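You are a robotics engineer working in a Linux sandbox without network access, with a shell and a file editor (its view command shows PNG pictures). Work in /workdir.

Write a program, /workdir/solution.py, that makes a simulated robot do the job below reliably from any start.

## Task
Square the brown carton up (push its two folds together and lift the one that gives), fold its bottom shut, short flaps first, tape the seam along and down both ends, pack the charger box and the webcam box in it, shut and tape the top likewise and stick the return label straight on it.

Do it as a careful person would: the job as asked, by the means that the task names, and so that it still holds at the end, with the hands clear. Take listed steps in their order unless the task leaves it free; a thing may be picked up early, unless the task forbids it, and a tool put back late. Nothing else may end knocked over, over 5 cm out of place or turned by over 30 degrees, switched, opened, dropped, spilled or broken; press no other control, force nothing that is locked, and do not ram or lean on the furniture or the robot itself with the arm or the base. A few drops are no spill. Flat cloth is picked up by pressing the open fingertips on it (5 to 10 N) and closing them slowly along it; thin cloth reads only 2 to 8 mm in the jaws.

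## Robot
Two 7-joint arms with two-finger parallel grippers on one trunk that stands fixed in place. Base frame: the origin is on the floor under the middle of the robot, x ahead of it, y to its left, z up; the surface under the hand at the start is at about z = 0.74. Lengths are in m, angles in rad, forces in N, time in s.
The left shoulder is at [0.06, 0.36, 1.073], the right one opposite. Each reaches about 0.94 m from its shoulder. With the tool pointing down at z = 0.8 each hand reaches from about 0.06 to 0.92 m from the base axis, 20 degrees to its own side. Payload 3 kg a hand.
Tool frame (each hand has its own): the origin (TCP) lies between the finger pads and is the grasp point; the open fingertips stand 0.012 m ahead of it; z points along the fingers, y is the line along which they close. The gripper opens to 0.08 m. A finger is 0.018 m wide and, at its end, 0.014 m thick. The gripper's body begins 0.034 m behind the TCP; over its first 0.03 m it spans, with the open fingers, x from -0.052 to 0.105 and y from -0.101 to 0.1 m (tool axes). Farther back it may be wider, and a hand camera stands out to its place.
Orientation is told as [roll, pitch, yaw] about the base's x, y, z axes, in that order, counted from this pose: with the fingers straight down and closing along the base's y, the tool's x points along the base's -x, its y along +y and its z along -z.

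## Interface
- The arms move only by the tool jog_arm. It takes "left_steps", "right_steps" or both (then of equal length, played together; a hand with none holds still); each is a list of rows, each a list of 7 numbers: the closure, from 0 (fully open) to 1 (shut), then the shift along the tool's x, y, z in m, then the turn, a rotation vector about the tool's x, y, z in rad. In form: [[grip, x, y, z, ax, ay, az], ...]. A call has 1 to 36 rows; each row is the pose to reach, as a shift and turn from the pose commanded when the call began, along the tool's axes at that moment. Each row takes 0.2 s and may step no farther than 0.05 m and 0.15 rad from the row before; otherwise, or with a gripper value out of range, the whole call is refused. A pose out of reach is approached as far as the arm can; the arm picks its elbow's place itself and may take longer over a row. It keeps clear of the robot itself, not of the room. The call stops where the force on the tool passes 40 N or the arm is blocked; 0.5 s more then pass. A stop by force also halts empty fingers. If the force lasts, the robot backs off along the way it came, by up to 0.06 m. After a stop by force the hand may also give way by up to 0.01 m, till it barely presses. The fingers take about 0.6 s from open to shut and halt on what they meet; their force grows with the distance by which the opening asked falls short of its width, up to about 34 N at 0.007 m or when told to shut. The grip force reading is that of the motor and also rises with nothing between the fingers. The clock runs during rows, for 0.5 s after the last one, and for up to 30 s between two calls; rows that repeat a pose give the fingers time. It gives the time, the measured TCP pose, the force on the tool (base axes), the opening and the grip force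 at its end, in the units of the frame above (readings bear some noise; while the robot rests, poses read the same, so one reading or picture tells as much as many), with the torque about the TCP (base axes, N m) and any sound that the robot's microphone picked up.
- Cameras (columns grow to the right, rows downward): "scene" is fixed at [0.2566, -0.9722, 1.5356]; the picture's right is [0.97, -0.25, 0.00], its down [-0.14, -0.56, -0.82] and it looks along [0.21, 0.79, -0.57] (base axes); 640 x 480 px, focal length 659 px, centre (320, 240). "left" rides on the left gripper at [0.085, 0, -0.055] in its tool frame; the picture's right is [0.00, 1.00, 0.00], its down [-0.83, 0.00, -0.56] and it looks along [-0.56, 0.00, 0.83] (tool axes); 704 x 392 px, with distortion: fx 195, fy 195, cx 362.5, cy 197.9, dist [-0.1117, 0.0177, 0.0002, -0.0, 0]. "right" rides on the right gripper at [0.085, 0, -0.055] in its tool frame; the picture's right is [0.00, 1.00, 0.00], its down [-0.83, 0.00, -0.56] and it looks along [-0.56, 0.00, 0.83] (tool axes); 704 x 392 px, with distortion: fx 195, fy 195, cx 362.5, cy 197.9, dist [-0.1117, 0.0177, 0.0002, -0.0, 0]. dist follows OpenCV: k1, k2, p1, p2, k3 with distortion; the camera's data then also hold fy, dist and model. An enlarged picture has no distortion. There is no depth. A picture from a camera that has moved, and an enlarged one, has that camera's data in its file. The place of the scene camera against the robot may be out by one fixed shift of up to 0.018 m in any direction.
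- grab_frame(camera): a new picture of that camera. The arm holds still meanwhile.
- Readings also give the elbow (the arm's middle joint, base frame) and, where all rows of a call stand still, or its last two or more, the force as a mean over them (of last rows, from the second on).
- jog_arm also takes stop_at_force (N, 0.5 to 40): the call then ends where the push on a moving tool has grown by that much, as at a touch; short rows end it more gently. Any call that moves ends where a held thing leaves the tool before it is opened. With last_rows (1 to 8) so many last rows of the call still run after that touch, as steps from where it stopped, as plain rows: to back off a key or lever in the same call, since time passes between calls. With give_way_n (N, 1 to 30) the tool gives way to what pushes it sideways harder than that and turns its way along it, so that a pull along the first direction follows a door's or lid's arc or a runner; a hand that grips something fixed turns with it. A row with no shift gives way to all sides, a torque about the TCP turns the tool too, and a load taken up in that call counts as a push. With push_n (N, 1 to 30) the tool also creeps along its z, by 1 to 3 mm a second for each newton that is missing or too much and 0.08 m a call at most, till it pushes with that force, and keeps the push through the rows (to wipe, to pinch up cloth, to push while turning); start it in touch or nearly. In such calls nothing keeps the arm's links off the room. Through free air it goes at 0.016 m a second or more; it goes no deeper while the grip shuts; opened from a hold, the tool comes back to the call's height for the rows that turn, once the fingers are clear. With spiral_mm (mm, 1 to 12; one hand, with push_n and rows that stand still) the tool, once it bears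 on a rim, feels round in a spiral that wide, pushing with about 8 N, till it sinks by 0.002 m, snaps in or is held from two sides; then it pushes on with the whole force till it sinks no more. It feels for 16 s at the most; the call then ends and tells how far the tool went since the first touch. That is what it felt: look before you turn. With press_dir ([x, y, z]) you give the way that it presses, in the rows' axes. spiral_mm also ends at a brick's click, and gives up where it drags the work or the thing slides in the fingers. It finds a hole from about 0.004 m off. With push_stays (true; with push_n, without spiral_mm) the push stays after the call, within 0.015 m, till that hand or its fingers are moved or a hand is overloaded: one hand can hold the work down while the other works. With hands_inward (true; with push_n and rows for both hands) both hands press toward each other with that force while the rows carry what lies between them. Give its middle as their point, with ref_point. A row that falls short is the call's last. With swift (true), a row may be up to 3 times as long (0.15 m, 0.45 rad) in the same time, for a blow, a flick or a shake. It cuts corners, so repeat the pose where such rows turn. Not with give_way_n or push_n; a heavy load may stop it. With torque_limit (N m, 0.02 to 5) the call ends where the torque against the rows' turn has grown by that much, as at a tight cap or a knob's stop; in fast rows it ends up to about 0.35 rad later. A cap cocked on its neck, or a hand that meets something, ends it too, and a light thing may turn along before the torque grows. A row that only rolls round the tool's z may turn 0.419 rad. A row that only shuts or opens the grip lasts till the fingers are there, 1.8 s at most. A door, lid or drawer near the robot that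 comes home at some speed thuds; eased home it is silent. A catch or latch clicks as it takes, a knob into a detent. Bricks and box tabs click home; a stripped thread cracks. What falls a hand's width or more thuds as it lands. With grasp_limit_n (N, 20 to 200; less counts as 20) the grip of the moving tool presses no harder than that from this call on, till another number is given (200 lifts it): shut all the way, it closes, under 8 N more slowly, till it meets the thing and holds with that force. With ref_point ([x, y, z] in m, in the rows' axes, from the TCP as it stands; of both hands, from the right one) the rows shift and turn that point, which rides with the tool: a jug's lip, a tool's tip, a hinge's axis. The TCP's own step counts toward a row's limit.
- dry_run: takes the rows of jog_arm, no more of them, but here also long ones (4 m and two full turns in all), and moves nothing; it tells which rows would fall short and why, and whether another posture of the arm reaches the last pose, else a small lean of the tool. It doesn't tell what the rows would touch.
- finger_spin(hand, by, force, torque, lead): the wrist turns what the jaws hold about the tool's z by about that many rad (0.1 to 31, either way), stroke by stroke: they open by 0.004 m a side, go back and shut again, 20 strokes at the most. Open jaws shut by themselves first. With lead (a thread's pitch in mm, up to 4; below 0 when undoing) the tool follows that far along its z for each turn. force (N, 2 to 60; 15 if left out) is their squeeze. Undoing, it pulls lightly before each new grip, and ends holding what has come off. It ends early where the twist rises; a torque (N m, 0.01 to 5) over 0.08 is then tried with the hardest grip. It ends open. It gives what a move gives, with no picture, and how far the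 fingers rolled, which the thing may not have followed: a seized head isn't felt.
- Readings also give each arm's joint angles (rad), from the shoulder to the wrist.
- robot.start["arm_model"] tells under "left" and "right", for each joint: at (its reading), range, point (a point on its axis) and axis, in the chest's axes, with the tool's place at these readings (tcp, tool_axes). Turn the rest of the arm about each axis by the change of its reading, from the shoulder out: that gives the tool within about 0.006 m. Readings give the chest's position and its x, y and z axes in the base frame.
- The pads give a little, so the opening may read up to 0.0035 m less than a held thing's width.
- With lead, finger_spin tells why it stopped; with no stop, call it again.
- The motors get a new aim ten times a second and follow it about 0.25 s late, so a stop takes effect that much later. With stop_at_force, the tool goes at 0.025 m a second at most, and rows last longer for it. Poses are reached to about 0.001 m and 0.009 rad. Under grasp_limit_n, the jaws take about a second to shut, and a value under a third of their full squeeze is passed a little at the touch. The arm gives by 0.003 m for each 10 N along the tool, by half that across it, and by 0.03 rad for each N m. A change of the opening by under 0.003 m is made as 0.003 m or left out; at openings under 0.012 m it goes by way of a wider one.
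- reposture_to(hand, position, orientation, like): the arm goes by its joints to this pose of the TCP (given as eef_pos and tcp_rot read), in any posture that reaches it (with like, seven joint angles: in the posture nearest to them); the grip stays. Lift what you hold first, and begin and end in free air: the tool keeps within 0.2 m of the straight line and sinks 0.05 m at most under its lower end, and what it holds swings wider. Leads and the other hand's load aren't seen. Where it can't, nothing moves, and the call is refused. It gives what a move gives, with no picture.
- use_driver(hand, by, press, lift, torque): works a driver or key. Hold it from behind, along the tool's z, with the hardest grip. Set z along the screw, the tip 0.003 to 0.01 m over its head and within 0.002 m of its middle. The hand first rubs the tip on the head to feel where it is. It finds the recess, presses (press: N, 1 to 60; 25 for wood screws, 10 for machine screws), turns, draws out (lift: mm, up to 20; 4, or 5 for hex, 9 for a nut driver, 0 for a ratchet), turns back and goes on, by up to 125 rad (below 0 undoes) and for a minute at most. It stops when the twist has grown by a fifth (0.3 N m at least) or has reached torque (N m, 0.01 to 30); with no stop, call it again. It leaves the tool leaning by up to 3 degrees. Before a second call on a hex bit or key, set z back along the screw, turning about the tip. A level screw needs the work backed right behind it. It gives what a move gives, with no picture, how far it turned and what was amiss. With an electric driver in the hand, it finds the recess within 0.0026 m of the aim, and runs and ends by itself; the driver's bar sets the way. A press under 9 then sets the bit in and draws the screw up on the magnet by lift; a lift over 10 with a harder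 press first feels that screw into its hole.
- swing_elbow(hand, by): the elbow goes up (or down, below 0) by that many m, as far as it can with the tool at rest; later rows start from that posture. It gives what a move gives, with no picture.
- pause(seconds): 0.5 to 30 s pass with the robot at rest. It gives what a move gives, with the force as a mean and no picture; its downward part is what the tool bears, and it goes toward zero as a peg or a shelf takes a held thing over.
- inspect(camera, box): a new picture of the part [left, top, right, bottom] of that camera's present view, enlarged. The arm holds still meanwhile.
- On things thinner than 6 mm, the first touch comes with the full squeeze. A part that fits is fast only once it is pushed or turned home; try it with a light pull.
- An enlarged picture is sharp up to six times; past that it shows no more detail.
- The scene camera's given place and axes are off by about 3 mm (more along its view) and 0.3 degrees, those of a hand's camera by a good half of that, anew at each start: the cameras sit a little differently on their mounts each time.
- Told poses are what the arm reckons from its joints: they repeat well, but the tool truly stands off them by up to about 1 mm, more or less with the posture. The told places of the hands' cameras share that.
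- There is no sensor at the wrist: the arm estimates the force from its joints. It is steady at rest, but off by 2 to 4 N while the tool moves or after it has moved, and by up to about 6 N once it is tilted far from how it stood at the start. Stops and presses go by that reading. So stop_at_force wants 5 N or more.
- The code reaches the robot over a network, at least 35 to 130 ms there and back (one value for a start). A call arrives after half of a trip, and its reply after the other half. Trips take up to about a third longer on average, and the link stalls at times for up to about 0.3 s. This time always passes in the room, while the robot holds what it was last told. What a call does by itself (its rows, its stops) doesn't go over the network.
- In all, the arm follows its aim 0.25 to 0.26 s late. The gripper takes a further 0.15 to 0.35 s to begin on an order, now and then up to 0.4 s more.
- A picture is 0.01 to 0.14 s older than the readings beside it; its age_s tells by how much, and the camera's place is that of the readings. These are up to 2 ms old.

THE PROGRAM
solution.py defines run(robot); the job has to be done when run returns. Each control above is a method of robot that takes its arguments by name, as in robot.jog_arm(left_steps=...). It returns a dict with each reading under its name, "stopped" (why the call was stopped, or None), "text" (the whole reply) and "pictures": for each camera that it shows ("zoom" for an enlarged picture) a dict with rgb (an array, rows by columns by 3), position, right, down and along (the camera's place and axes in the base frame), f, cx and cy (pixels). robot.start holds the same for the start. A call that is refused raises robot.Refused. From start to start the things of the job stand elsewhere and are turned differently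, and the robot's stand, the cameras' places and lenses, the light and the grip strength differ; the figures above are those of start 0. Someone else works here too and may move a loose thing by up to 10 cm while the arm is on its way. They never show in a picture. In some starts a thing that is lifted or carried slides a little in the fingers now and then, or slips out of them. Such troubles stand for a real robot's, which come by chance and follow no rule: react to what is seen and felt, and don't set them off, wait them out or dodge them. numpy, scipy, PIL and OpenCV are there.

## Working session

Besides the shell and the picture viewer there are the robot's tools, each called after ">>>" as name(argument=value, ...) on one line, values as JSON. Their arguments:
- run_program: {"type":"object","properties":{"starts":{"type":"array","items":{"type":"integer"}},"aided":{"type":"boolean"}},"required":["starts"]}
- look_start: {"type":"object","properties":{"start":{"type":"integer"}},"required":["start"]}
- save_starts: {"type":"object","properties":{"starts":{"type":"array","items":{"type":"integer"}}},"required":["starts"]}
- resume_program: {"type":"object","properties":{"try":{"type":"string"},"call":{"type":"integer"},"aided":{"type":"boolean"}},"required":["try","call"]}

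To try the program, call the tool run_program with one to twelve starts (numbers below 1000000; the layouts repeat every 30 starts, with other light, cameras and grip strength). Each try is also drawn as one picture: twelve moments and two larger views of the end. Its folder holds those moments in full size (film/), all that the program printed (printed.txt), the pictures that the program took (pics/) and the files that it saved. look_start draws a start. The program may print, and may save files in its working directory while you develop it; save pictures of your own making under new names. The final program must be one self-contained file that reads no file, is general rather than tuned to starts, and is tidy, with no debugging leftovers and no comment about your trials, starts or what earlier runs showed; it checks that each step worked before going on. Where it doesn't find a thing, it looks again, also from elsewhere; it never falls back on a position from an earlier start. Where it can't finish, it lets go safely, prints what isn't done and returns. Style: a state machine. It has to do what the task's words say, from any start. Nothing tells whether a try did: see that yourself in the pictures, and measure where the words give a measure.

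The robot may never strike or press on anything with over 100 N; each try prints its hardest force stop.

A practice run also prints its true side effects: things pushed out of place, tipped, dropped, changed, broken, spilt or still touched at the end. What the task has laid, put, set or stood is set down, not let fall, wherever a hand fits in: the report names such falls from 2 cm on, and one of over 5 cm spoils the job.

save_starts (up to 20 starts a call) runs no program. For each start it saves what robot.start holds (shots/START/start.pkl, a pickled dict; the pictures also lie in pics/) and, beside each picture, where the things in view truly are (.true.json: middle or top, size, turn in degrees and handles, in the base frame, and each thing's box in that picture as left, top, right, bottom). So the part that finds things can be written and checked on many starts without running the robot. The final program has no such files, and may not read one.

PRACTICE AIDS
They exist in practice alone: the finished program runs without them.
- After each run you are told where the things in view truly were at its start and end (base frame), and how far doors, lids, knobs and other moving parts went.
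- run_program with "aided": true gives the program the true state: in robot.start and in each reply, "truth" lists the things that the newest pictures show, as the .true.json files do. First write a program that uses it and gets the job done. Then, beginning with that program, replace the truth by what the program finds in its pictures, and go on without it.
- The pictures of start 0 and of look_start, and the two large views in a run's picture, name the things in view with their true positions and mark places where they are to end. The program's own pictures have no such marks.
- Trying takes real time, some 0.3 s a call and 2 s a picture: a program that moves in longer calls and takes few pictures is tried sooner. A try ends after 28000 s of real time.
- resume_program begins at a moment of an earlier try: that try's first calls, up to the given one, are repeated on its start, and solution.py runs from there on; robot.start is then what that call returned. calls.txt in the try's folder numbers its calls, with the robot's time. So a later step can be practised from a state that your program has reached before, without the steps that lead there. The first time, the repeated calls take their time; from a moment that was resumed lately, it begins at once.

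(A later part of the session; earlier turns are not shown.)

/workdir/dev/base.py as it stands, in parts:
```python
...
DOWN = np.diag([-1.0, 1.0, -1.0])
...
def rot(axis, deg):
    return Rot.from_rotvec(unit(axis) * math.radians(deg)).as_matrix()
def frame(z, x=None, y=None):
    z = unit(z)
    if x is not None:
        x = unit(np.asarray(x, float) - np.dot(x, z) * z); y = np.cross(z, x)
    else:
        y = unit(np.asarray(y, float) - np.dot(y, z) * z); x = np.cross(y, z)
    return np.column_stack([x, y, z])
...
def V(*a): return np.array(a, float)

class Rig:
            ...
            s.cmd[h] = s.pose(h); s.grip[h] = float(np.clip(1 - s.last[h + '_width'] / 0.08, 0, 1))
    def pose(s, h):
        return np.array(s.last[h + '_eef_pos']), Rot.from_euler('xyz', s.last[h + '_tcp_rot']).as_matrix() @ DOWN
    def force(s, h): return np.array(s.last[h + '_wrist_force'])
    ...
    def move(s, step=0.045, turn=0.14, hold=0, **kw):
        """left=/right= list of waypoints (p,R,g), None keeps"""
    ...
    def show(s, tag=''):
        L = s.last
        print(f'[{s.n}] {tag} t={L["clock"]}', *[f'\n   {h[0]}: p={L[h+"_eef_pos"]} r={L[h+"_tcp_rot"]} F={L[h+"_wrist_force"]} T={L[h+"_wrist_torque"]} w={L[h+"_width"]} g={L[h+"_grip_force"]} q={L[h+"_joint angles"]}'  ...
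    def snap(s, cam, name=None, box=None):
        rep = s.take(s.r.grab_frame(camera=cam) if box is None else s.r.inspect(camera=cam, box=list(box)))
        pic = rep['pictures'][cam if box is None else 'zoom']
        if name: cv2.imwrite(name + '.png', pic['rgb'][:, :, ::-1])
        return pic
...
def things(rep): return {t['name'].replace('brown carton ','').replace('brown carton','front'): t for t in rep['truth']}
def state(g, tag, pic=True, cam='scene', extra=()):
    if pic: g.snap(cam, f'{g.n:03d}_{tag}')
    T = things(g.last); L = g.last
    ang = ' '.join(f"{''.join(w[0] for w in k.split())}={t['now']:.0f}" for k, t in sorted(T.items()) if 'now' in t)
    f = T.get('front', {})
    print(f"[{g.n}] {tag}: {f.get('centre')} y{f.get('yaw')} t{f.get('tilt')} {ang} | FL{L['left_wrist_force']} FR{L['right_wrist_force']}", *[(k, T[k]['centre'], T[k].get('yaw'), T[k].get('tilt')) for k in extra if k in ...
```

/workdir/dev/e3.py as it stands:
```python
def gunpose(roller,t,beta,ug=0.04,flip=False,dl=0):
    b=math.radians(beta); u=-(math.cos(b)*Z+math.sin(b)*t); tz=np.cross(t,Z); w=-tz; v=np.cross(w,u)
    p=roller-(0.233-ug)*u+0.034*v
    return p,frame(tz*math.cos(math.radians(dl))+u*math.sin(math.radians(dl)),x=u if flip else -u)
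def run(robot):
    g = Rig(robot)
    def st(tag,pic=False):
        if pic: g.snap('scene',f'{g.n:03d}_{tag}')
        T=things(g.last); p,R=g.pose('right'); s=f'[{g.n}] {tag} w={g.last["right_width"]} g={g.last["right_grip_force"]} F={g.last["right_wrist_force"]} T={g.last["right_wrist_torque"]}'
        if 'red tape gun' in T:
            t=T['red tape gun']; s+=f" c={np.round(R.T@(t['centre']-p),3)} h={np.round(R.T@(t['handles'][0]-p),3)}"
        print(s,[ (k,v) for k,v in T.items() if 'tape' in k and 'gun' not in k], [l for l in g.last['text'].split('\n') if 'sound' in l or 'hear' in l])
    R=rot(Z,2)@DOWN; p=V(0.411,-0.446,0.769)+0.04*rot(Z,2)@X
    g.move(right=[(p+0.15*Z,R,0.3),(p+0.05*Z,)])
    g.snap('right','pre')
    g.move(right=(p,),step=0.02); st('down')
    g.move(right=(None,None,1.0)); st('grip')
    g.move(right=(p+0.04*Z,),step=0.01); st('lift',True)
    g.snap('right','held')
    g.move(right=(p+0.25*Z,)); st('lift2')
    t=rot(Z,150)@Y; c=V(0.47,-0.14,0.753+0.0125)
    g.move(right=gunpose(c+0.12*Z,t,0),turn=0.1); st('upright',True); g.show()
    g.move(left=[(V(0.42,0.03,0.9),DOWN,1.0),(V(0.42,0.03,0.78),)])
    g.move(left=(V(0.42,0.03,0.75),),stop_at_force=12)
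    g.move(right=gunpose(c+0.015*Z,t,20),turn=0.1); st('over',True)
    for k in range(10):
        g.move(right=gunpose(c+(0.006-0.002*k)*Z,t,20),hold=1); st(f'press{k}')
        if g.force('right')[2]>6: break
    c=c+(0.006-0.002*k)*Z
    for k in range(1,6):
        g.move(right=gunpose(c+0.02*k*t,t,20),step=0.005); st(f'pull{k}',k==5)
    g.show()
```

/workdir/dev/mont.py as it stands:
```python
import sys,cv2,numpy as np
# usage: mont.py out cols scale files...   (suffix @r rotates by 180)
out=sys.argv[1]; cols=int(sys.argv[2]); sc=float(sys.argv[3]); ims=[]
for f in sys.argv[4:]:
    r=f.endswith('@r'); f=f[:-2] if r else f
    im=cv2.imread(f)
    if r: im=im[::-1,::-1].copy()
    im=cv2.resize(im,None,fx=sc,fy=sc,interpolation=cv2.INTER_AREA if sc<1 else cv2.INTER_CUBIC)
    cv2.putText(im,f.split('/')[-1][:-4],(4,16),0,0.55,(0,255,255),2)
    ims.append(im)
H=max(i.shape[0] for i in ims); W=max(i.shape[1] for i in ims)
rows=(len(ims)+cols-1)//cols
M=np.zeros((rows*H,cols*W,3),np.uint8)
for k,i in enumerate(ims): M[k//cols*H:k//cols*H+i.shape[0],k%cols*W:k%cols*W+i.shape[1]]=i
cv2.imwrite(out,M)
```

View /workdir/tmp/a.png

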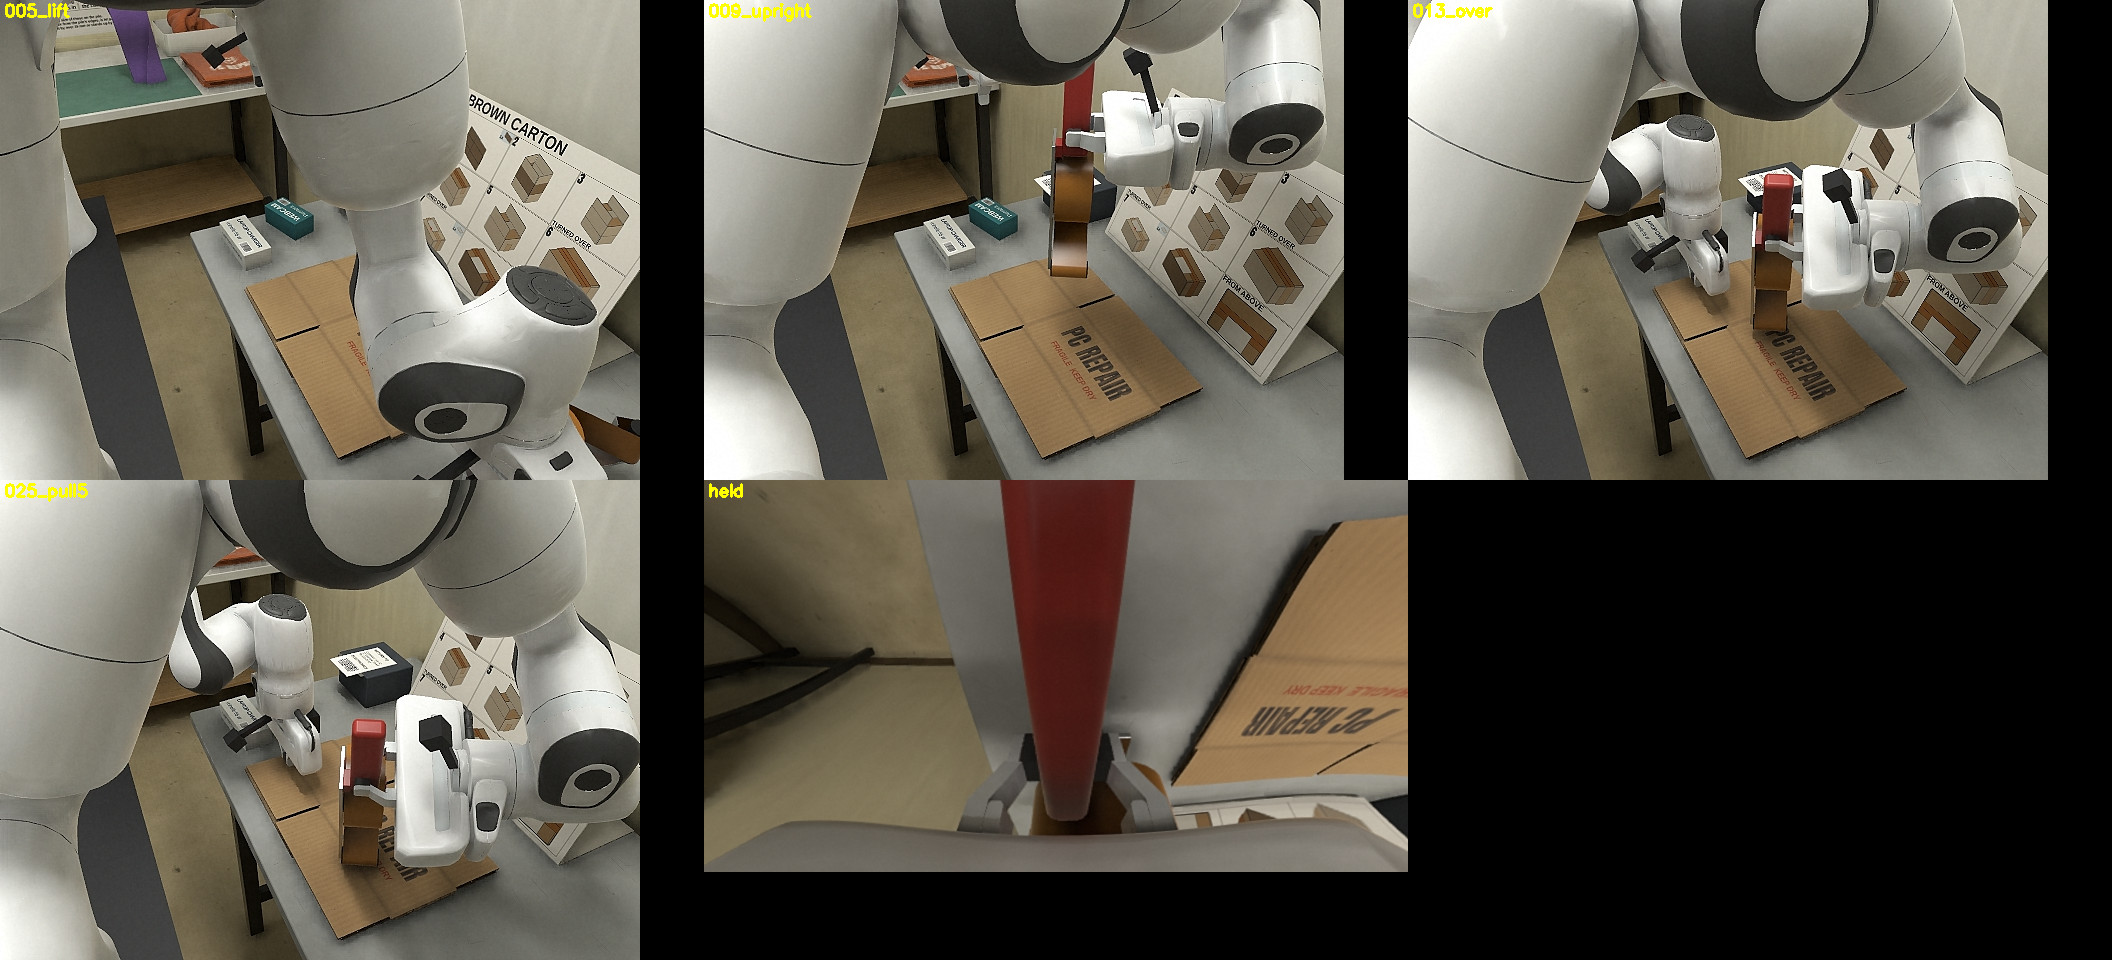

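```bash
cd /workdir/dev; python3 - <<'E'
s=open('base.py').read()
s=s.replace("0, 1))\n    def pose","0, 1)) if s.last[h + '_grip_force'] < 12 else 1.0\n    def pose")
s+='''
def project(pic, P):
    d = np.asarray(P, float) - np.array(pic['position']); z = d @ np.array(pic['along'])
    a, b = d @ np.array(pic['right']) / z, d @ np.array(pic['down']) / z
    if 'dist' in pic:
        k1, k2 = pic['dist'][:2]; r2 = a * a + b * b; m = 1 + k1 * r2 + k2 * r2 * r2; a, b = a * m, b * m
    return np.stack([pic['cx'] + pic['f'] * a, pic['cy'] + pic.get('fy', pic['f']) * b], -1)
def zoom_at(g, cam, P, size, name):
    """enlarged picture around P, size in m"""
    if cam == 'scene':
        if not hasattr(g, 'scene'): g.scene = g.r.start['pictures'].get('scene') or g.snap('scene')
        pic = g.scene; W, H = 640, 480
    else:
        p, R = g.pose(cam); W, H = 704, 392
        pic = dict(position=p + R @ V(0.085, 0, -0.055), right=R[:, 1], down=R @ V(-0.827, 0, -0.562), along=R @ V(-0.562, 0, 0.827), f=195, cx=362.5, cy=197.9, dist=[-0.1117, 0.0177])
    u, v = project(pic, P); w = min(W / 2 - 1, pic['f'] * size / 2 / np.linalg.norm(P - np.array(pic['position']))); h = w * H / W
    u = np.clip(u, w, W - w); v = np.clip(v, h, H - h)
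    return g.snap(cam, f'{g.n:03d}_{name}', [int(u - w), int(v - h), int(u + w), int(v + h)])
def sounds(g): return {k: v for k, v in g.last.items() if 'sound' in k or 'hear' in k or 'micro' in k}
'''
open('base.py','w').write(s)
s=open('e3.py').read()
a=s.index("    R=rot(Z,2)")
s=s[:a]+'''    t=rot(Z,150)@Y; c=V(0.47,-0.14,0.753+0.0125-0.004)+0.1*t
    g.cmd['right']=gunpose(c,t,20)
    g.move(left=[(V(0.42,0.03,0.8),),(V(0.42,0.0,0.80),rot(Z,-80)@DOWN)])
    g.move(left=(V(0.42,0.0,0.75),),stop_at_force=15)
    zoom_at(g,'left',c,0.4,'a')
    c=c+0.002*Z
    for b in (10,0,-10,-20,-30,-40,-45,-50,-55,-60):
        g.move(right=gunpose(c,t,b),turn=0.05); st(f'tilt{b}'); print(set(g.last)-set(robot.start), end='')
        if b in (-30,-60): zoom_at(g,'left',c,0.4,'b')
    g.move(right=gunpose(c+0.03*t+0.01*Z,t,-60),step=0.005); st('away')
    g.move(right=gunpose(c+0.06*t+0.05*Z,t,-20),step=0.005); st('away')
    zoom_at(g,'left',c,0.4,'c')
'''
open('e3b.py','w').write(s)
E
cat base.py e3b.py > ../solution.py
```

```text
(no output)
```

>>> resume_program(try="runs/009_start16", call=26, aided=true)

```text
start 16: the program ran to its end; ended at 61 s after 18 calls; force stops 0; side effects: return carton left is still touched; return carton left bottom is still touched; tape gun is still touched; picture: runs/010_start16/film.png
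truly, at the start (base frame, m): brown carton middle [0.47, -0.055, 0.742], turned -90.0 degrees; charger box middle [0.385, 0.165, 0.758], turned -86.0 degrees; brown carton inside top [0.425, -0.055, 0.818], turned -90.0 degrees; webcam box middle [0.491, 0.202, 0.76], turned 108.0 degrees; return label middle [0.65, 0.185, 0.815], turned -90.0 degrees; carton leaflet middle [0.759, -0.13, 0.882], turned -90.0 degrees; brown carton back top flap middle [0.559, -0.205, 0.751], turned to 0.0 degrees (shut 90.0, open 0.0); brown carton front top flap middle [0.559, -0.055, 0.742], turned to 0.0 degrees (shut 90.0, open 0.0); brown carton back wall middle [0.47, -0.205, 0.751], turned to 178.0 degrees (shut 90.0, open 0.0); brown carton left top flap middle [0.555, -0.02, 0.748], turned to 0.0 degrees (shut 90.0, open 0.0); label feeder middle [0.676, 0.185, 0.777], turned -90.0 degrees; brown carton right top flap middle [0.555, -0.24, 0.744], turned to -0.0 degrees (shut 90.0, open 0.0); brown carton left wall middle [0.47, -0.02, 0.748], turned to 2.0 degrees (shut 90.0, open 0.0); brown carton right wall middle [0.47, -0.24, 0.744], turned to 2.0 degrees (shut 90.0, open 0.0); brown carton back bottom flap middle [0.381, -0.205, 0.751], turned to 0.0 degrees (shut 90.0, open 0.0); brown carton front bottom flap middle [0.381, -0.055, 0.742], turned to 0.0 degrees (shut 90.0, open 0.0)
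truly, at the end (base frame, m): brown carton middle [0.471, -0.056, 0.742], turned -90.0 degrees; charger box middle [0.385, 0.165, 0.758], turned -86.0 degrees; brown carton inside top [0.426, -0.056, 0.818], turned -90.0 degrees; webcam box middle [0.491, 0.202, 0.76], turned 108.0 degrees; return label middle [0.65, 0.185, 0.815], turned -90.0 degrees; brown carton left bottom flap middle [0.386, -0.021, 0.748], turned to 0.3 degrees (shut 90.0, open 0.0); brown carton left wall middle [0.471, -0.021, 0.748], turned to 2.0 degrees (shut 90.0, open 0.0); brown carton front bottom flap middle [0.382, -0.056, 0.742], turned to 0.1 degrees (shut 90.0, open 0.0); red tape gun middle [0.439, -0.195, 0.926], turned -122.0 degrees; brown carton left top flap middle [0.556, -0.021, 0.748], turned to 0.0 degrees (shut 90.0, open 0.0); brown carton front top flap middle [0.56, -0.056, 0.742], turned to 0.0 degrees (shut 90.0, open 0.0); brown carton back bottom flap middle [0.382, -0.206, 0.751], turned to 0.3 degrees (shut 90.0, open 0.0); brown carton back wall middle [0.471, -0.206, 0.751], turned to 178.0 degrees (shut 90.0, open 0.0); brown carton right wall middle [0.471, -0.242, 0.744], turned to 2.0 degrees (shut 90.0, open 0.0); brown carton right bottom flap middle [0.386, -0.241, 0.744], turned to 0.1 degrees (shut 90.0, open 0.0); brown carton back top flap middle [0.56, -0.206, 0.751], turned to 0.0 degrees (shut 90.0, open 0.0)
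truly, parts that move: brown carton back top flap turns from 90 (shut) to 0 (open) degrees: 0 at the start, 0 to 0 on the way, 0 at the end; brown carton front top flap turns from 90 (shut) to 0 (open) degrees: 0 at the start, 0 to 0 on the way, 0 at the end; brown carton back wall turns from 90 (shut) to 0 (open) degrees: 178 at the start, 178 to 178 on the way, 178 at the end; brown carton left top flap turns from 90 (shut) to 0 (open) degrees: 0 at the start, 0 to 0 on the way, 0 at the end; brown carton right top flap turns from 90 (shut) to 0 (open) degrees: -0 at the start, -0 to -0 on the way, -0 at the end; brown carton left wall turns from 90 (shut) to 0 (open) degrees: 2 at the start, 2 to 2 on the way, 2 at the end; brown carton right wall turns from 90 (shut) to 0 (open) degrees: 2 at the start, 2 to 2 on the way, 2 at the end; brown carton back bottom flap turns from 90 (shut) to 0 (open) degrees: 0 at the start, 0 to 0.4 on the way, 0.3 at the end
[0.45, 0.29, -0.05] c=[-0.053  0.017  0.   ] h=[ 0.041 -0.     0.   ] [] []
{'stops so far', 'stopped in row 2 (left hand)', 'the right wrist leant on something, up to 44 N', 'stopped in row 2 (right hand)', '2.23 times; it has an f, cx and cy of its own', 'hardest press of base, trunk or arm so far', "right joints allow a turn about the tool's z of", "left joints allow a turn about the tool's z of", 'the right wrist leant on something, up to 40 N', 'stopped in row 3 (right hand)', 'the right wrist leant on something, up to 8 N'}STOPPED 13 stopped in row 3 (right hand): the arm was blocked (hand on something outside); the commanded pose is now the measured one
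[13] tilt-55 w=0.0219 g=34.7 F=[0.9, 2.4, -6.9] T=[0.38, 0.16, -0.03] c=[-0.053  0.017  0.   ] h=[ 0.041 -0.    -0.001] [] []
{'stops so far', 'stopped in row 2 (left hand)', 'the right wrist leant on something, up to 44 N', 'stopped in row 2 (right hand)', 'the right wrist leant on something, up to 38 N', '2.23 times; it has an f, cx and cy of its own', 'hardest press of base, trunk or arm so far', "right joints allow a turn about the tool's z of", "left joints allow a turn about the tool's z of", 'the right wrist leant on something, up to 40 N', 'stopped in row 3 (right hand)', 'the right wrist leant on something, up to 8 N'}STOPPED 14 stopped in row 2 (right hand): the arm was blocked (hand on something outside); the commanded pose is now the measured one
[14] tilt-60 w=0.0219 g=33.9 F=[0.6, 1.7, -7.3] T=[0.42, 0.03, -0.11] c=[-0.053  0.017  0.   ] h=[ 0.04   0.    -0.001] [] []
{'stops so far', 'stopped in row 2 (left hand)', 'the right wrist leant on something, up to 44 N', 'stopped in row 2 (right hand)', 'the right wrist leant on something, up to 38 N', '2.23 times; it has an f, cx and cy of its own', 'hardest press of base, trunk or arm so far', "right joints allow a turn about the tool's z of", 'the right wrist leant on something, up to 46 N', "left joints allow a turn about the tool's z of", 'the right wrist leant on something, up to 40 N', 'stopped in row 3 (right hand)', 'the right wrist leant on something, up to 8 N'}STOPPED 16 stopped in row 2 (right hand): the arm was blocked (hand on something outside); the commanded pose is now the measured one
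[16] away w=0.0219 g=34.0 F=[0.3, 1.8, -8.9] T=[0.54, 0.15, -0.09] c=[-0.053  0.017  0.001] h=[ 0.04  -0.001  0.   ] [] []
[17] away w=0.0219 g=34.5 F=[0.9, 3.7, -9.2] T=[0.55, 0.33, -0.05] c=[-0.053  0.017  0.001] h=[ 0.04 -0.   -0.  ] [] []
```

```bash
cd /workdir; R=$(ls -d runs/* | tail -1); sed 's/{[^}]*}//' $R/printed.txt | cut -c1-170 | grep . | head -14;  python3 dev/mont.py tmp/a.png 2 1 $R/0*.png $(ls $R/film/* | sed -n 9p)
```

```text
STOPPED 2 stopped in row 2 (left hand): the force on the tool changed by as much as was asked; the commanded pose now lies on the row's line, as far along as the tool got
[4] tilt10 w=0.0219 g=34.6 F=[0.8, 2.6, -9.5] T=[0.27, 0.37, -0.11] c=[-0.054  0.018  0.001] h=[ 0.041 -0.    -0.   ] [] []
[5] tilt0 w=0.0219 g=34.5 F=[1.4, 3.2, -8.7] T=[0.21, 0.24, -0.08] c=[-0.053  0.017  0.001] h=[0.041 0.    0.   ] [] []
[6] tilt-10 w=0.0219 g=34.0 F=[1.0, 4.6, -7.8] T=[0.43, 0.16, 0.16] c=[-0.053  0.017  0.   ] h=[ 0.041 -0.    -0.   ] [] []
[7] tilt-20 w=0.0219 g=34.8 F=[2.4, 1.5, -7.8] T=[0.36, 0.21, -0.07] c=[-0.054  0.018  0.001] h=[ 0.04 -0.    0.  ] [] []
[8] tilt-30 w=0.0219 g=34.0 F=[1.8, 3.8, -6.8] T=[0.22, 0.21, 0.03] c=[-0.053  0.017  0.001] h=[ 0.04  0.   -0.  ] [] []
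[10] tilt-40 w=0.0219 g=33.9 F=[1.6, 3.5, -8.2] T=[0.44, 0.17, 0.09] c=[-0.053  0.017  0.   ] h=[0.04  0.    0.001] [] []
STOPPED 11 stopped in row 2 (right hand): the arm was blocked (hand on something outside); the commanded pose is now the measured one
[11] tilt-45 w=0.0219 g=34.3 F=[2.6, 3.7, -8.7] T=[0.46, 0.21, 0.06] c=[-0.054  0.018  0.   ] h=[0.041 0.    0.   ] [] []
STOPPED 12 stopped in row 3 (right hand): the arm was blocked (hand on something outside); the commanded pose is now the measured one
[12] tilt-50 w=0.0219 g=33.9 F=[2.6, 2.1, -7.4] T=[0.45, 0.29, -0.05] c=[-0.053  0.017  0.   ] h=[ 0.041 -0.     0.   ] [] []
STOPPED 13 stopped in row 3 (right hand): the arm was blocked (hand on something outside); the commanded pose is now the measured one
[13] tilt-55 w=0.0219 g=34.7 F=[0.9, 2.4, -6.9] T=[0.38, 0.16, -0.03] c=[-0.053  0.017  0.   ] h=[ 0.041 -0.    -0.001] [] []
STOPPED 14 stopped in row 2 (right hand): the arm was blocked (hand on something outside); the commanded pose is now the measured one
```

View /workdir/tmp/a.png

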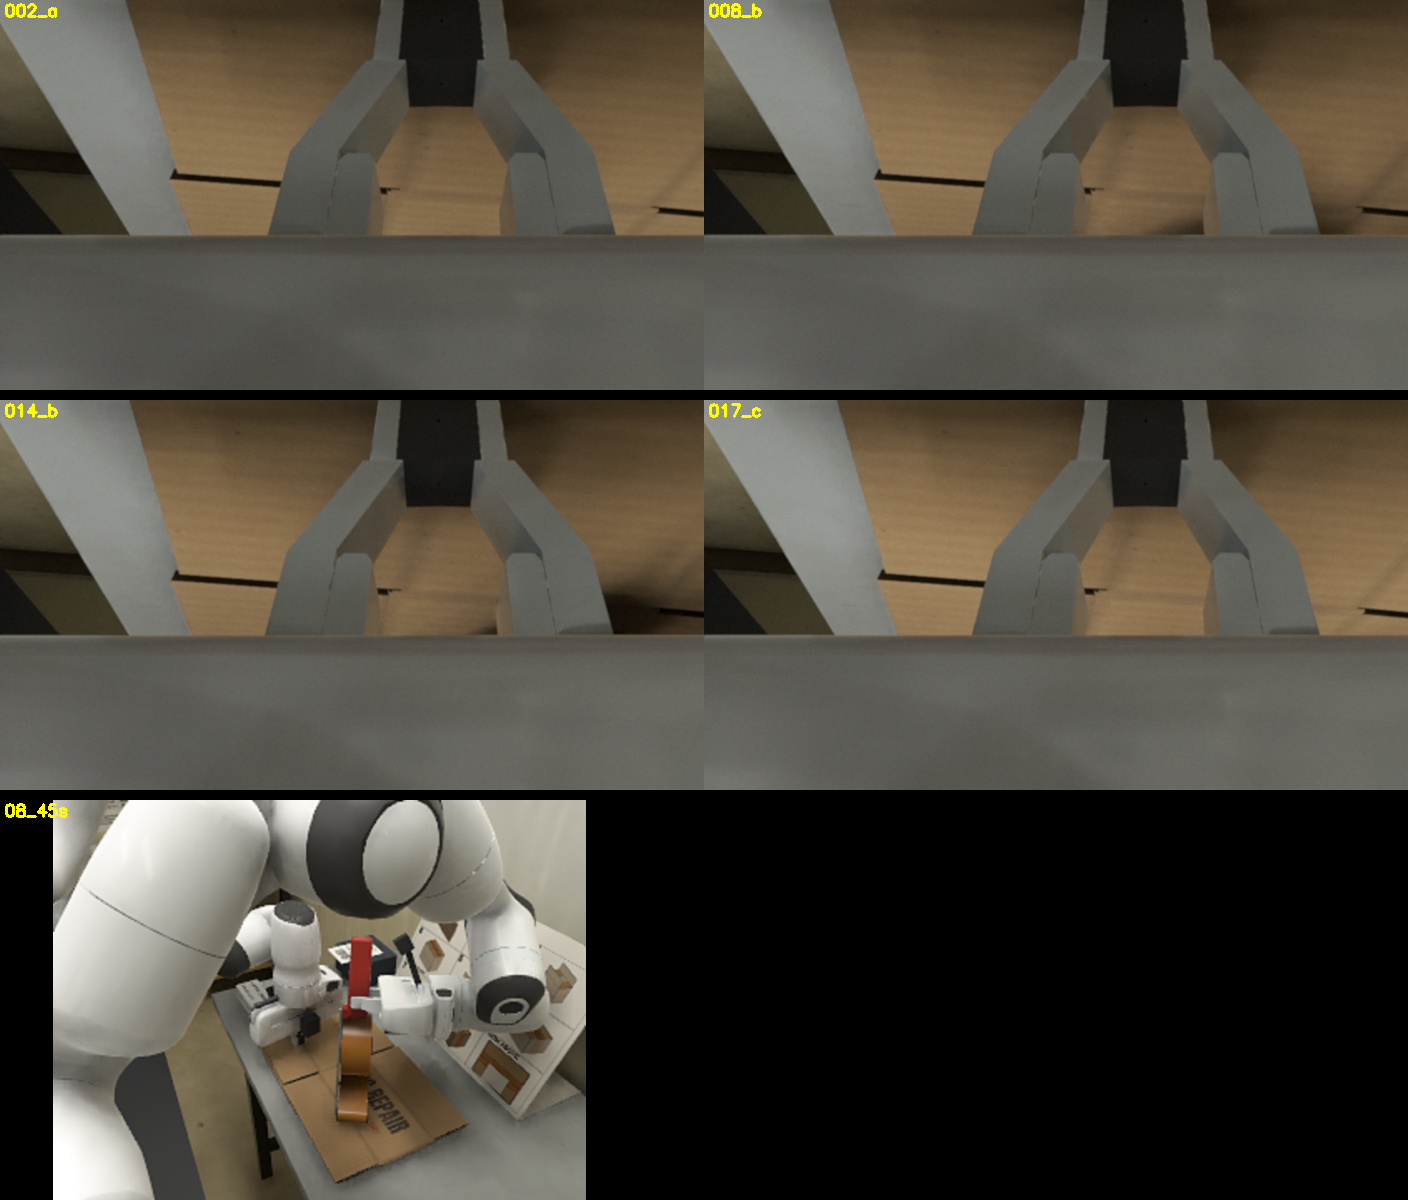

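```bash
cd /workdir; R=$(ls -d runs/* | tail -1); python3 -c "
import cv2
im=cv2.imread('$R/film.png'); print(im.shape); h=im.shape[0]; cv2.imwrite('tmp/a.png',im[int(h*0.55):])"
```

```text
(1000, 1280, 3)
```

View /workdir/tmp/a.png

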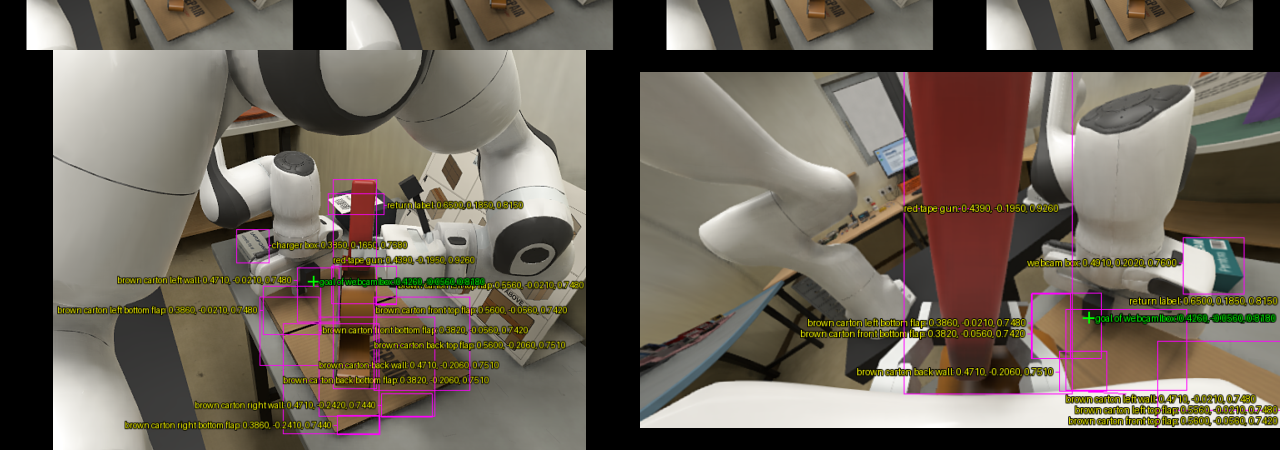

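```bash
cd /workdir; R=$(ls -d runs/* | tail -1); python3 -c "
import cv2,glob
im=cv2.imread(sorted(glob.glob('$R/film/*'))[-1]); cv2.imwrite('tmp/a.png',cv2.resize(im[200:400,220:480],None,fx=3,fy=3,interpolation=cv2.INTER_CUBIC))"
```

```text
(no output)
```

View /workdir/tmp/a.png

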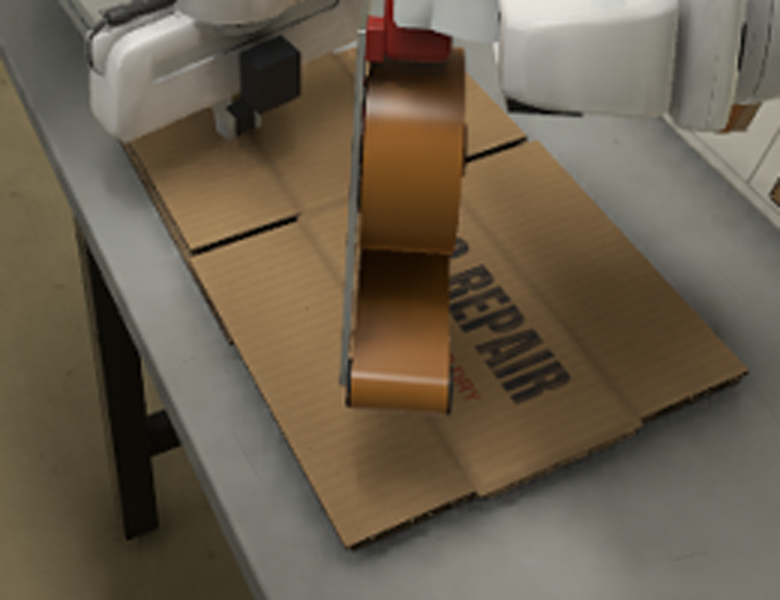

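```bash
cd /workdir/dev; python3 - <<'E'
s=open('e3.py').read()
a=s.index("    R=rot(Z,2)")
s=s[:a]+'''    t=rot(Z,150)@Y; c=V(0.47,-0.14,0.753+0.0125-0.004)+0.1*t
    g.cmd['right']=gunpose(c,t,20)
    for k in (0.01,0.03,0.06):
        g.move(right=gunpose(c+k*Z,t,20),step=0.005); st(f'up')
    g.move(right=gunpose(c+0.06*Z+V(0.06,-0.05,0),t,20),step=0.005); st(f'side')
    zoom_at(g,'scene',c-0.05*t,0.45,'c')
'''
open('e3b.py','w').write(s)
E
cat base.py e3b.py > ../solution.py
```

```text
(no output)
```

>>> resume_program(try="runs/009_start16", call=26, aided=true)

```text
start 16: the program ran to its end; ended at 42 s after 5 calls; force stops 0; side effects: return carton left is still touched; return carton left bottom is still touched; tape gun is still touched; picture: runs/011_start16/film.png
truly, at the start (base frame, m): brown carton middle [0.47, -0.055, 0.742], turned -90.0 degrees; charger box middle [0.385, 0.165, 0.758], turned -86.0 degrees; brown carton inside top [0.425, -0.055, 0.818], turned -90.0 degrees; webcam box middle [0.491, 0.202, 0.76], turned 108.0 degrees; return label middle [0.65, 0.185, 0.815], turned -90.0 degrees; carton leaflet middle [0.759, -0.13, 0.882], turned -90.0 degrees; brown carton back top flap middle [0.559, -0.205, 0.751], turned to 0.0 degrees (shut 90.0, open 0.0); brown carton front top flap middle [0.559, -0.055, 0.742], turned to 0.0 degrees (shut 90.0, open 0.0); brown carton back wall middle [0.47, -0.205, 0.751], turned to 178.0 degrees (shut 90.0, open 0.0); brown carton left top flap middle [0.555, -0.02, 0.748], turned to 0.0 degrees (shut 90.0, open 0.0); label feeder middle [0.676, 0.185, 0.777], turned -90.0 degrees; brown carton right top flap middle [0.555, -0.24, 0.744], turned to -0.0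 degrees (shut 90.0, open 0.0); brown carton left wall middle [0.47, -0.02, 0.748], turned to 2.0 degrees (shut 90.0, open 0.0); brown carton right wall middle [0.47, -0.24, 0.744], turned to 2.0 degrees (shut 90.0, open 0.0); brown carton back bottom flap middle [0.381, -0.205, 0.751], turned to 0.0 degrees (shut 90.0, open 0.0); brown carton front bottom flap middle [0.381, -0.055, 0.742], turned to 0.0 degrees (shut 90.0, open 0.0)
truly, at the end (base frame, m): brown carton middle [0.47, -0.055, 0.742], turned -90.0 degrees; charger box middle [0.385, 0.165, 0.758], turned -86.0 degrees; brown carton inside top [0.426, -0.055, 0.818], turned -90.0 degrees; webcam box middle [0.491, 0.202, 0.76], turned 108.0 degrees; return label middle [0.65, 0.185, 0.815], turned -90.0 degrees; brown carton left bottom flap middle [0.385, -0.02, 0.748], turned to 0.2 degrees (shut 90.0, open 0.0); brown carton left wall middle [0.47, -0.02, 0.748], turned to 2.0 degrees (shut 90.0, open 0.0); red tape gun middle [0.479, -0.276, 0.97], turned 60.0 degrees; brown carton front bottom flap middle [0.381, -0.055, 0.742], turned to 0.1 degrees (shut 90.0, open 0.0); brown carton left top flap middle [0.555, -0.02, 0.748], turned to 0.0 degrees (shut 90.0, open 0.0); brown carton front top flap middle [0.559, -0.055, 0.742], turned to 0.0 degrees (shut 90.0, open 0.0); brown carton back bottom flap middle [0.381, -0.205, 0.751], turned to 0.0 degrees (shut 90.0, open 0.0); brown carton back wall middle [0.47, -0.205, 0.751], turned to 178.0 degrees (shut 90.0, open 0.0); brown carton right bottom flap middle [0.385, -0.24, 0.744], turned to 0.1 degrees (shut 90.0, open 0.0); brown carton back top flap middle [0.559, -0.205, 0.751], turned to 0.0 degrees (shut 90.0, open 0.0); brown carton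 right wall middle [0.47, -0.24, 0.744], turned to 2.0 degrees (shut 90.0, open 0.0)
truly, parts that move: brown carton back top flap turns from 90 (shut) to 0 (open) degrees: 0 at the start, 0 to 0 on the way, 0 at the end; brown carton front top flap turns from 90 (shut) to 0 (open) degrees: 0 at the start, 0 to 0 on the way, 0 at the end; brown carton back wall turns from 90 (shut) to 0 (open) degrees: 178 at the start, 178 to 178 on the way, 178 at the end; brown carton left top flap turns from 90 (shut) to 0 (open) degrees: 0 at the start, 0 to 0 on the way, 0 at the end; brown carton right top flap turns from 90 (shut) to 0 (open) degrees: -0 at the start, -0 to -0 on the way, -0 at the end; brown carton left wall turns from 90 (shut) to 0 (open) degrees: 2 at the start, 2 to 2 on the way, 2 at the end; brown carton right wall turns from 90 (shut) to 0 (open) degrees: 2 at the start, 2 to 2 on the way, 2 at the end; brown carton back bottom flap turns from 90 (shut) to 0 (open) degrees: 0 at the start, 0 to 0 on the way, 0 at the end
[1] up w=0.0219 g=33.4 F=[1.6, 3.5, -9.1] T=[0.29, 0.46, 0.04] c=[-0.053  0.018  0.   ] h=[ 0.04  0.   -0.  ] [] []
[2] up w=0.0219 g=33.9 F=[-0.1, 3.5, -10.1] T=[0.31, 0.46, -0.05] c=[-0.053  0.018  0.   ] h=[ 0.04 -0.    0.  ] [] []
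[3] up w=0.0219 g=33.8 F=[1.4, 2.1, -9.3] T=[0.3, 0.43, -0.26] c=[-0.054  0.017  0.001] h=[0.04 0.   0.  ] [] []
[4] side w=0.0219 g=33.7 F=[0.6, 3.6, -9.2] T=[0.27, 0.38, -0.01] c=[-0.054  0.017  0.001] h=[ 0.04 -0.    0.  ] [] []
```

```bash
cd /workdir; R=$(ls -d runs/* | tail -1); cp $R/0*_c.png tmp/a.png
```

```text
(no output)
```

View /workdir/tmp/a.png

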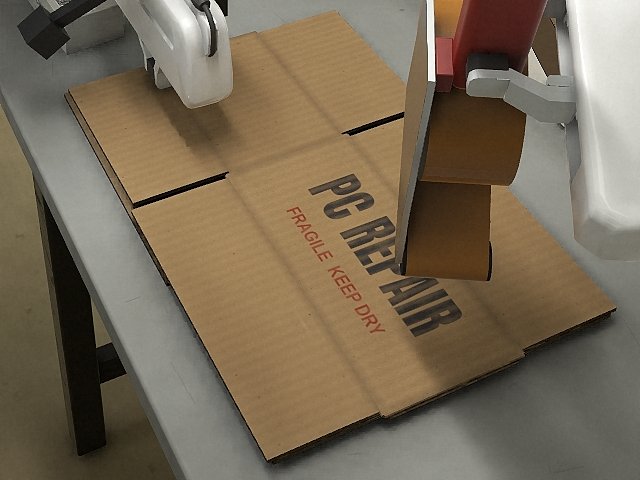

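```bash
cd /workdir
cd dev; cat > sq.py <<'E'
TZ=0.74; TH=0.0035
def tip(p,R): return p-0.012*R[:,2]
def sind(d): return math.sin(math.radians(d))
def cosd(d): return math.cos(math.radians(d))
def ang(g):
    T=things(g.last); w=T.get('left wall') or T.get('right wall'); f=T['front']
    return f"{w['now']:.0f}/t{f['tilt']}/{f['centre'][1]:.3f}/{g.force('right')[1]:.0f},{g.force('right')[2]:.0f}"
def shift(th):
    return max(TH*sind(th),0.023-0.0445*cosd(th)/sind(th)+TH/sind(th),0.043-0.0605*cosd(th)/sind(th)+TH/sind(th))
def stage1(g,F,a):
    R=frame(-Z,x=a); A=F+0.11*a; A[2]=TZ; C=A-0.37*a
    g.move(left=(A+0.02*a+0.16*Z,R,0.6), right=(C-0.02*a+0.16*Z,R,0.6))
    g.move(left=[(A+0.014*a+0.034*Z,),(A+0.014*a+0.014*Z,)], right=[(C-0.014*a+0.034*Z,),(C-0.014*a+0.014*Z,)])
    g.move(right=(g.cmd['right'][0]+0.008*a,),left=(g.cmd['left'][0]-0.008*a,),step=0.004)
    for k in range(1,14):
        g.move(right=(g.cmd['right'][0]+0.001*a,),left=(g.cmd['left'][0]-0.001*a,))
        if -g.force('right')@a>24: break
    p=g.cmd['right'][0]; pl=g.cmd['left'][0]
    def at(th):
        rel=0.004*np.clip((th-6)/20,0,1)
        return dict(right=(p+a*(0.15*(1-cosd(th))-TH*sind(th)-shift(th)-rel)+Z*(0.15*sind(th)-0.005+TH*(1-cosd(th))-0.012*np.clip((th-50)/35,0,1)),),left=(pl+rel*a,))
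    for ths in ((4,6,9,12),(16,20,25,30),(35,40,45,50),(55,60),(65,70),(75,80),(85,88)):
        ws=[at(t) for t in ths]
        g.move(right=[w['right'] for w in ws],left=[w['left'] for w in ws],step=0.007); print(ths[-1],ang(g),end='; ')
    ws=[at(t) for t in range(80,35,-10)]
    g.move(right=[w['right'] for w in ws],left=[w['left'] for w in ws],step=0.012); print('back',ang(g))
    g.move(right=[(g.cmd['right'][0]-0.015*a,),(g.cmd['right'][0]-0.015*a+0.09*Z,)],step=0.02); print('free',ang(g))
    return g.cmd['left'][0]-0.009*a
def vblock(Bp,a,th,gap=0.04):
    lam=min(50,90-th/2); s2=gap*sind(lam)/sind(th); s1=gap*cosd(lam)+s2*cosd(th)
    Cin=Bp+0.15*(-cosd(th)*a+sind(th)*Z)
    Co=Cin+TH*Z-a*TH/math.tan(math.radians(th/2))
    z=sind(lam)*a-cosd(lam)*Z; y=cosd(lam)*a+sind(lam)*Z
    R=frame(z,y=y)
    return tip(Co+s1*a-gap/2*y,R),R
def stage2(g,face,a,th0,top=127):
    Bof=lambda th: np.r_[(face-(shift(min(th,88))+0.22)*a)[:2],TZ+TH]
    T=things(g.last); B0=V(*T['front']['centre'])-0.11*a; B0[2]=TZ+TH
    p,R=vblock(B0,a,th0)
    g.move(right=[(p-0.06*R[:,2]+0.04*Z,R,0.5),(p-0.05*R[:,2],)]); state(g,'v0')
    g.move(right=(p,),step=0.01); print('v',ang(g),end='; ')
    for th in (60,70,80,88):
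        g.move(right=vblock(Bof(th),a,th),step=0.007); print(th,ang(g),end='; ')
    p,R=vblock(Bof(88),a,88)
    g.move(right=(p-0.003*Z,),step=0.002); state(g,'v88')
    g.move(left=[(g.cmd['left'][0]+0.008*a+0.01*Z,),(g.cmd['left'][0]+0.01*a+0.06*Z,),(g.cmd['left'][0]+0.09*a+0.22*Z,)]); print('leftoff',ang(g))
    for th in (95,100,105,110,115,120,top):
        p,R=vblock(Bof(th),a,th); g.move(right=(p-0.003*Z,R),step=0.007); print(th,ang(g),end='; ')
    state(g,'vtop')
    for th in (115,105,95,85):
        p,R=vblock(Bof(th),a,th); g.move(right=(p+0.002*Z,R),step=0.01); print(th,ang(g),end='; ')
    g.move(right=(p-0.06*R[:,2],),step=0.02); state(g,'done')
E
cat > e4.py <<'E'
def run(robot):
    g=Rig(robot)
    g.move(left=(V(0.5,0.08,1.05),DOWN,0.6),right=(V(0.5,-0.2,1.1),rot(Z,-90)@rot(Y,-56)@DOWN@rot(Z,0),0))
    g.move(right=(V(0.5,-0.2,1.1),frame(rot(X,-34)@Y,x=-Z)),turn=0.14) if 0 else None
    g.move(right=(V(0.5,-0.25,1.05),DOWN))
    T=things(robot.start); F=V(*T['front']['centre']); a=-rot(Z,T['front']['yaw'])@X
    face=stage1(g,F,a)
    stage2(g,face,a,things(g.last)['left wall']['now'])
    g.show()
E
sed -i '3,5d' e4.py; cat base.py sq.py e4.py > ../solution.py
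```

```text
(no output)
```

>>> run_program(starts=[16], aided=true)

```text
start 16: the program ran to its end; ended at 55 s after 43 calls; force stops 1, the hardest at 43 N; side effects: none; picture: runs/012_start16/film.png
truly, at the start (base frame, m): brown carton middle [0.47, -0.055, 0.742], turned -90.0 degrees; charger box middle [0.385, 0.165, 0.758], turned -86.0 degrees; brown carton inside top [0.425, -0.055, 0.818], turned -90.0 degrees; webcam box middle [0.491, 0.202, 0.76], turned 108.0 degrees; return label middle [0.65, 0.185, 0.815], turned -90.0 degrees; carton leaflet middle [0.759, -0.13, 0.882], turned -90.0 degrees; brown carton back top flap middle [0.559, -0.205, 0.751], turned to 0.0 degrees (shut 90.0, open 0.0); brown carton front top flap middle [0.559, -0.055, 0.742], turned to 0.0 degrees (shut 90.0, open 0.0); brown carton back wall middle [0.47, -0.205, 0.751], turned to 178.0 degrees (shut 90.0, open 0.0); brown carton left top flap middle [0.555, -0.02, 0.748], turned to 0.0 degrees (shut 90.0, open 0.0); label feeder middle [0.676, 0.185, 0.777], turned -90.0 degrees; brown carton right top flap middle [0.555, -0.24, 0.744], turned to -0.0 degrees (shut 90.0, open 0.0); brown carton left wall middle [0.47, -0.02, 0.748], turned to 2.0 degrees (shut 90.0, open 0.0); brown carton right wall middle [0.47, -0.24, 0.744], turned to 2.0 degrees (shut 90.0, open 0.0); brown carton back bottom flap middle [0.381, -0.205, 0.751], turned to 0.0 degrees (shut 90.0, open 0.0); brown carton front bottom flap middle [0.381, -0.055, 0.742], turned to 0.0 degrees (shut 90.0, open 0.0)
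truly, at the end (base frame, m): brown carton middle [0.47, -0.062, 0.742], turned -90.0 degrees; charger box middle [0.385, 0.165, 0.758], turned -86.0 degrees; brown carton inside top [0.426, -0.062, 0.818], turned -90.0 degrees; webcam box middle [0.491, 0.202, 0.76], turned 108.0 degrees; return label middle [0.65, 0.185, 0.815], turned -90.0 degrees; brown carton back wall middle [0.471, -0.211, 0.765], turned to 172.5 degrees (shut 90.0, open 0.0); brown carton right wall middle [0.471, -0.247, 0.752], turned to 7.5 degrees (shut 90.0, open 0.0); brown carton back bottom flap middle [0.382, -0.211, 0.765], turned to 0.0 degrees (shut 90.0, open 0.0); brown carton back top flap middle [0.56, -0.21, 0.765], turned to 0.0 degrees (shut 90.0, open 0.0); brown carton right bottom flap middle [0.387, -0.247, 0.752], turned to -0.0 degrees (shut 90.0, open 0.0); brown carton right top flap middle [0.556, -0.246, 0.752], turned to -0.0 degrees (shut 90.0, open 0.0); red tape gun middle [0.506, -0.426, 0.769], turned 2.0 degrees; brown carton left wall middle [0.47, -0.026, 0.755], turned to 7.5 degrees (shut 90.0, open 0.0); brown carton left bottom flap middle [0.385, -0.027, 0.755], turned to 0.0 degrees (shut 90.0, open 0.0); brown carton left top flap middle [0.555, -0.026, 0.755], turned to 0.0 degrees (shut 90.0, open 0.0); brown carton front bottom flap middle [0.382, -0.063, 0.742], turned to 0.1 degrees (shut 90.0, open 0.0)
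truly, parts that move: brown carton back top flap turns from 90 (shut) to 0 (open) degrees: 0 at the start, 0 to 0 on the way, 0 at the end; brown carton front top flap turns from 90 (shut) to 0 (open) degrees: 0 at the start, 0 to 0.1 on the way, 0.1 at the end; brown carton back wall turns from 90 (shut) to 0 (open) degrees: 178 at the start, 107.6 to 178 on the way, 172.5 at the end; brown carton left top flap turns from 90 (shut) to 0 (open) degrees: 0 at the start, 0 to 0 on the way, 0 at the end; brown carton right top flap turns from 90 (shut) to 0 (open) degrees: -0 at the start, -0 to -0 on the way, -0 at the end; brown carton left wall turns from 90 (shut) to 0 (open) degrees: 2 at the start, 2 to 72.5 on the way, 7.5 at the end; brown carton right wall turns from 90 (shut) to 0 (open) degrees: 2 at the start, 2 to 72.5 on the way, 7.5 at the end; brown carton back bottom flap turns from 90 (shut) to 0 (open) degrees: 0 at the start, 0 to 0 on the way, 0 at the end
12 12/t0/-0.054/-17,2; 30 31/t0/-0.055/-12,5; 50 51/t0/-0.058/-11,5; 60 58/t0/-0.062/-13,2; 70 64/t0/-0.066/-15,2; 80 71/t0/-0.068/-22,8; STOPPED 17 stopped in row 3 (left hand): the force on the tool passed its limit at 43 N (the readings are from after the stop); the commanded pose is now the measured one
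88 72/t0/-0.067/-6,2; back 48/t0/-0.063/-2,3
free 24/t0/-0.063/0,1
[21] v0: [0.471, -0.062, 0.742] y-90.0 t0 bbf=0 btf=0 bw=160 fbf=0 ftf=0 lbf=0 ltf=0 lw=20 rbf=-0 rw=20 | FL[3.6, 2.5, 2.9] FR[1.1, 1.0, -1.8]
v 7/t0/-0.062/2,-3; 60 8/t0/-0.062/2,-3; 70 8/t0/-0.062/1,-3; 80 8/t0/-0.062/1,-3; 88 8/t0/-0.062/0,-2; [28] v88: [0.47, -0.062, 0.742] y-90.0 t0 bbf=0 btf=0 bw=172 fbf=0 ftf=0 lbf=0 ltf=0 lw=8 rbf=-0 rtf=-0 rw=8 | FL[3.5, 2.3, 2.7] FR[-0.3, 2.3, -2.3]
leftoff 8/t0/-0.062/2,-3
95 8/t0/-0.062/2,-2; 100 8/t0/-0.062/2,-3; 105 8/t0/-0.062/2,-2; 110 8/t0/-0.062/2,-2; 115 8/t0/-0.062/2,-2; 120 8/t0/-0.062/2,-1; 127 8/t0/-0.062/3,0; [37] vtop: [0.47, -0.062, 0.742] y-90.0 t0 bbf=0 btf=0 bw=172 fbf=0 ftf=0 lbf=0 ltf=0 lw=8 rbf=-0 rtf=-0 rw=8 | FL[1.6, 0.6, -2.0] FR[0.4, 3.1, 0.4]
115 8/t0/-0.062/2,-2; 105 8/t0/-0.062/3,-2; 95 8/t0/-0.062/1,-1; 85 8/t0/-0.062/1,-4; [43] done: [0.47, -0.062, 0.742] y-90.0 t0 bbf=0 btf=0 bw=172 fbf=0 lbf=0 ltf=0 lw=8 rbf=-0 rtf=-0 rw=8 | FL[1.7, -1.1, -2.6] FR[1.2, 2.4, -3.9]
[43]  t=54.7 
   l: p=[0.4693, 0.1416, 0.9741] r=[0.003, -0.07, -1.562] F=[1.7, -1.1, -2.6] T=[0.27, 0.35, -0.12] w=0.0324 g=0.1 q=[0.141, -0.131, 0.337, 2.498, 0.152, 0.738, -1.197] 
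   r: p=[0.47, -0.264, 0.9302] r=[0.833, -0.002, 0.002] F=[1.2, 2.4, -3.9] T=[0.23, 0.1, 0.07] w=0.0398 g=0.2 q=[0.487, -0.045, -0.522, 2.594, 1.063, 0.976, -0.841]
```

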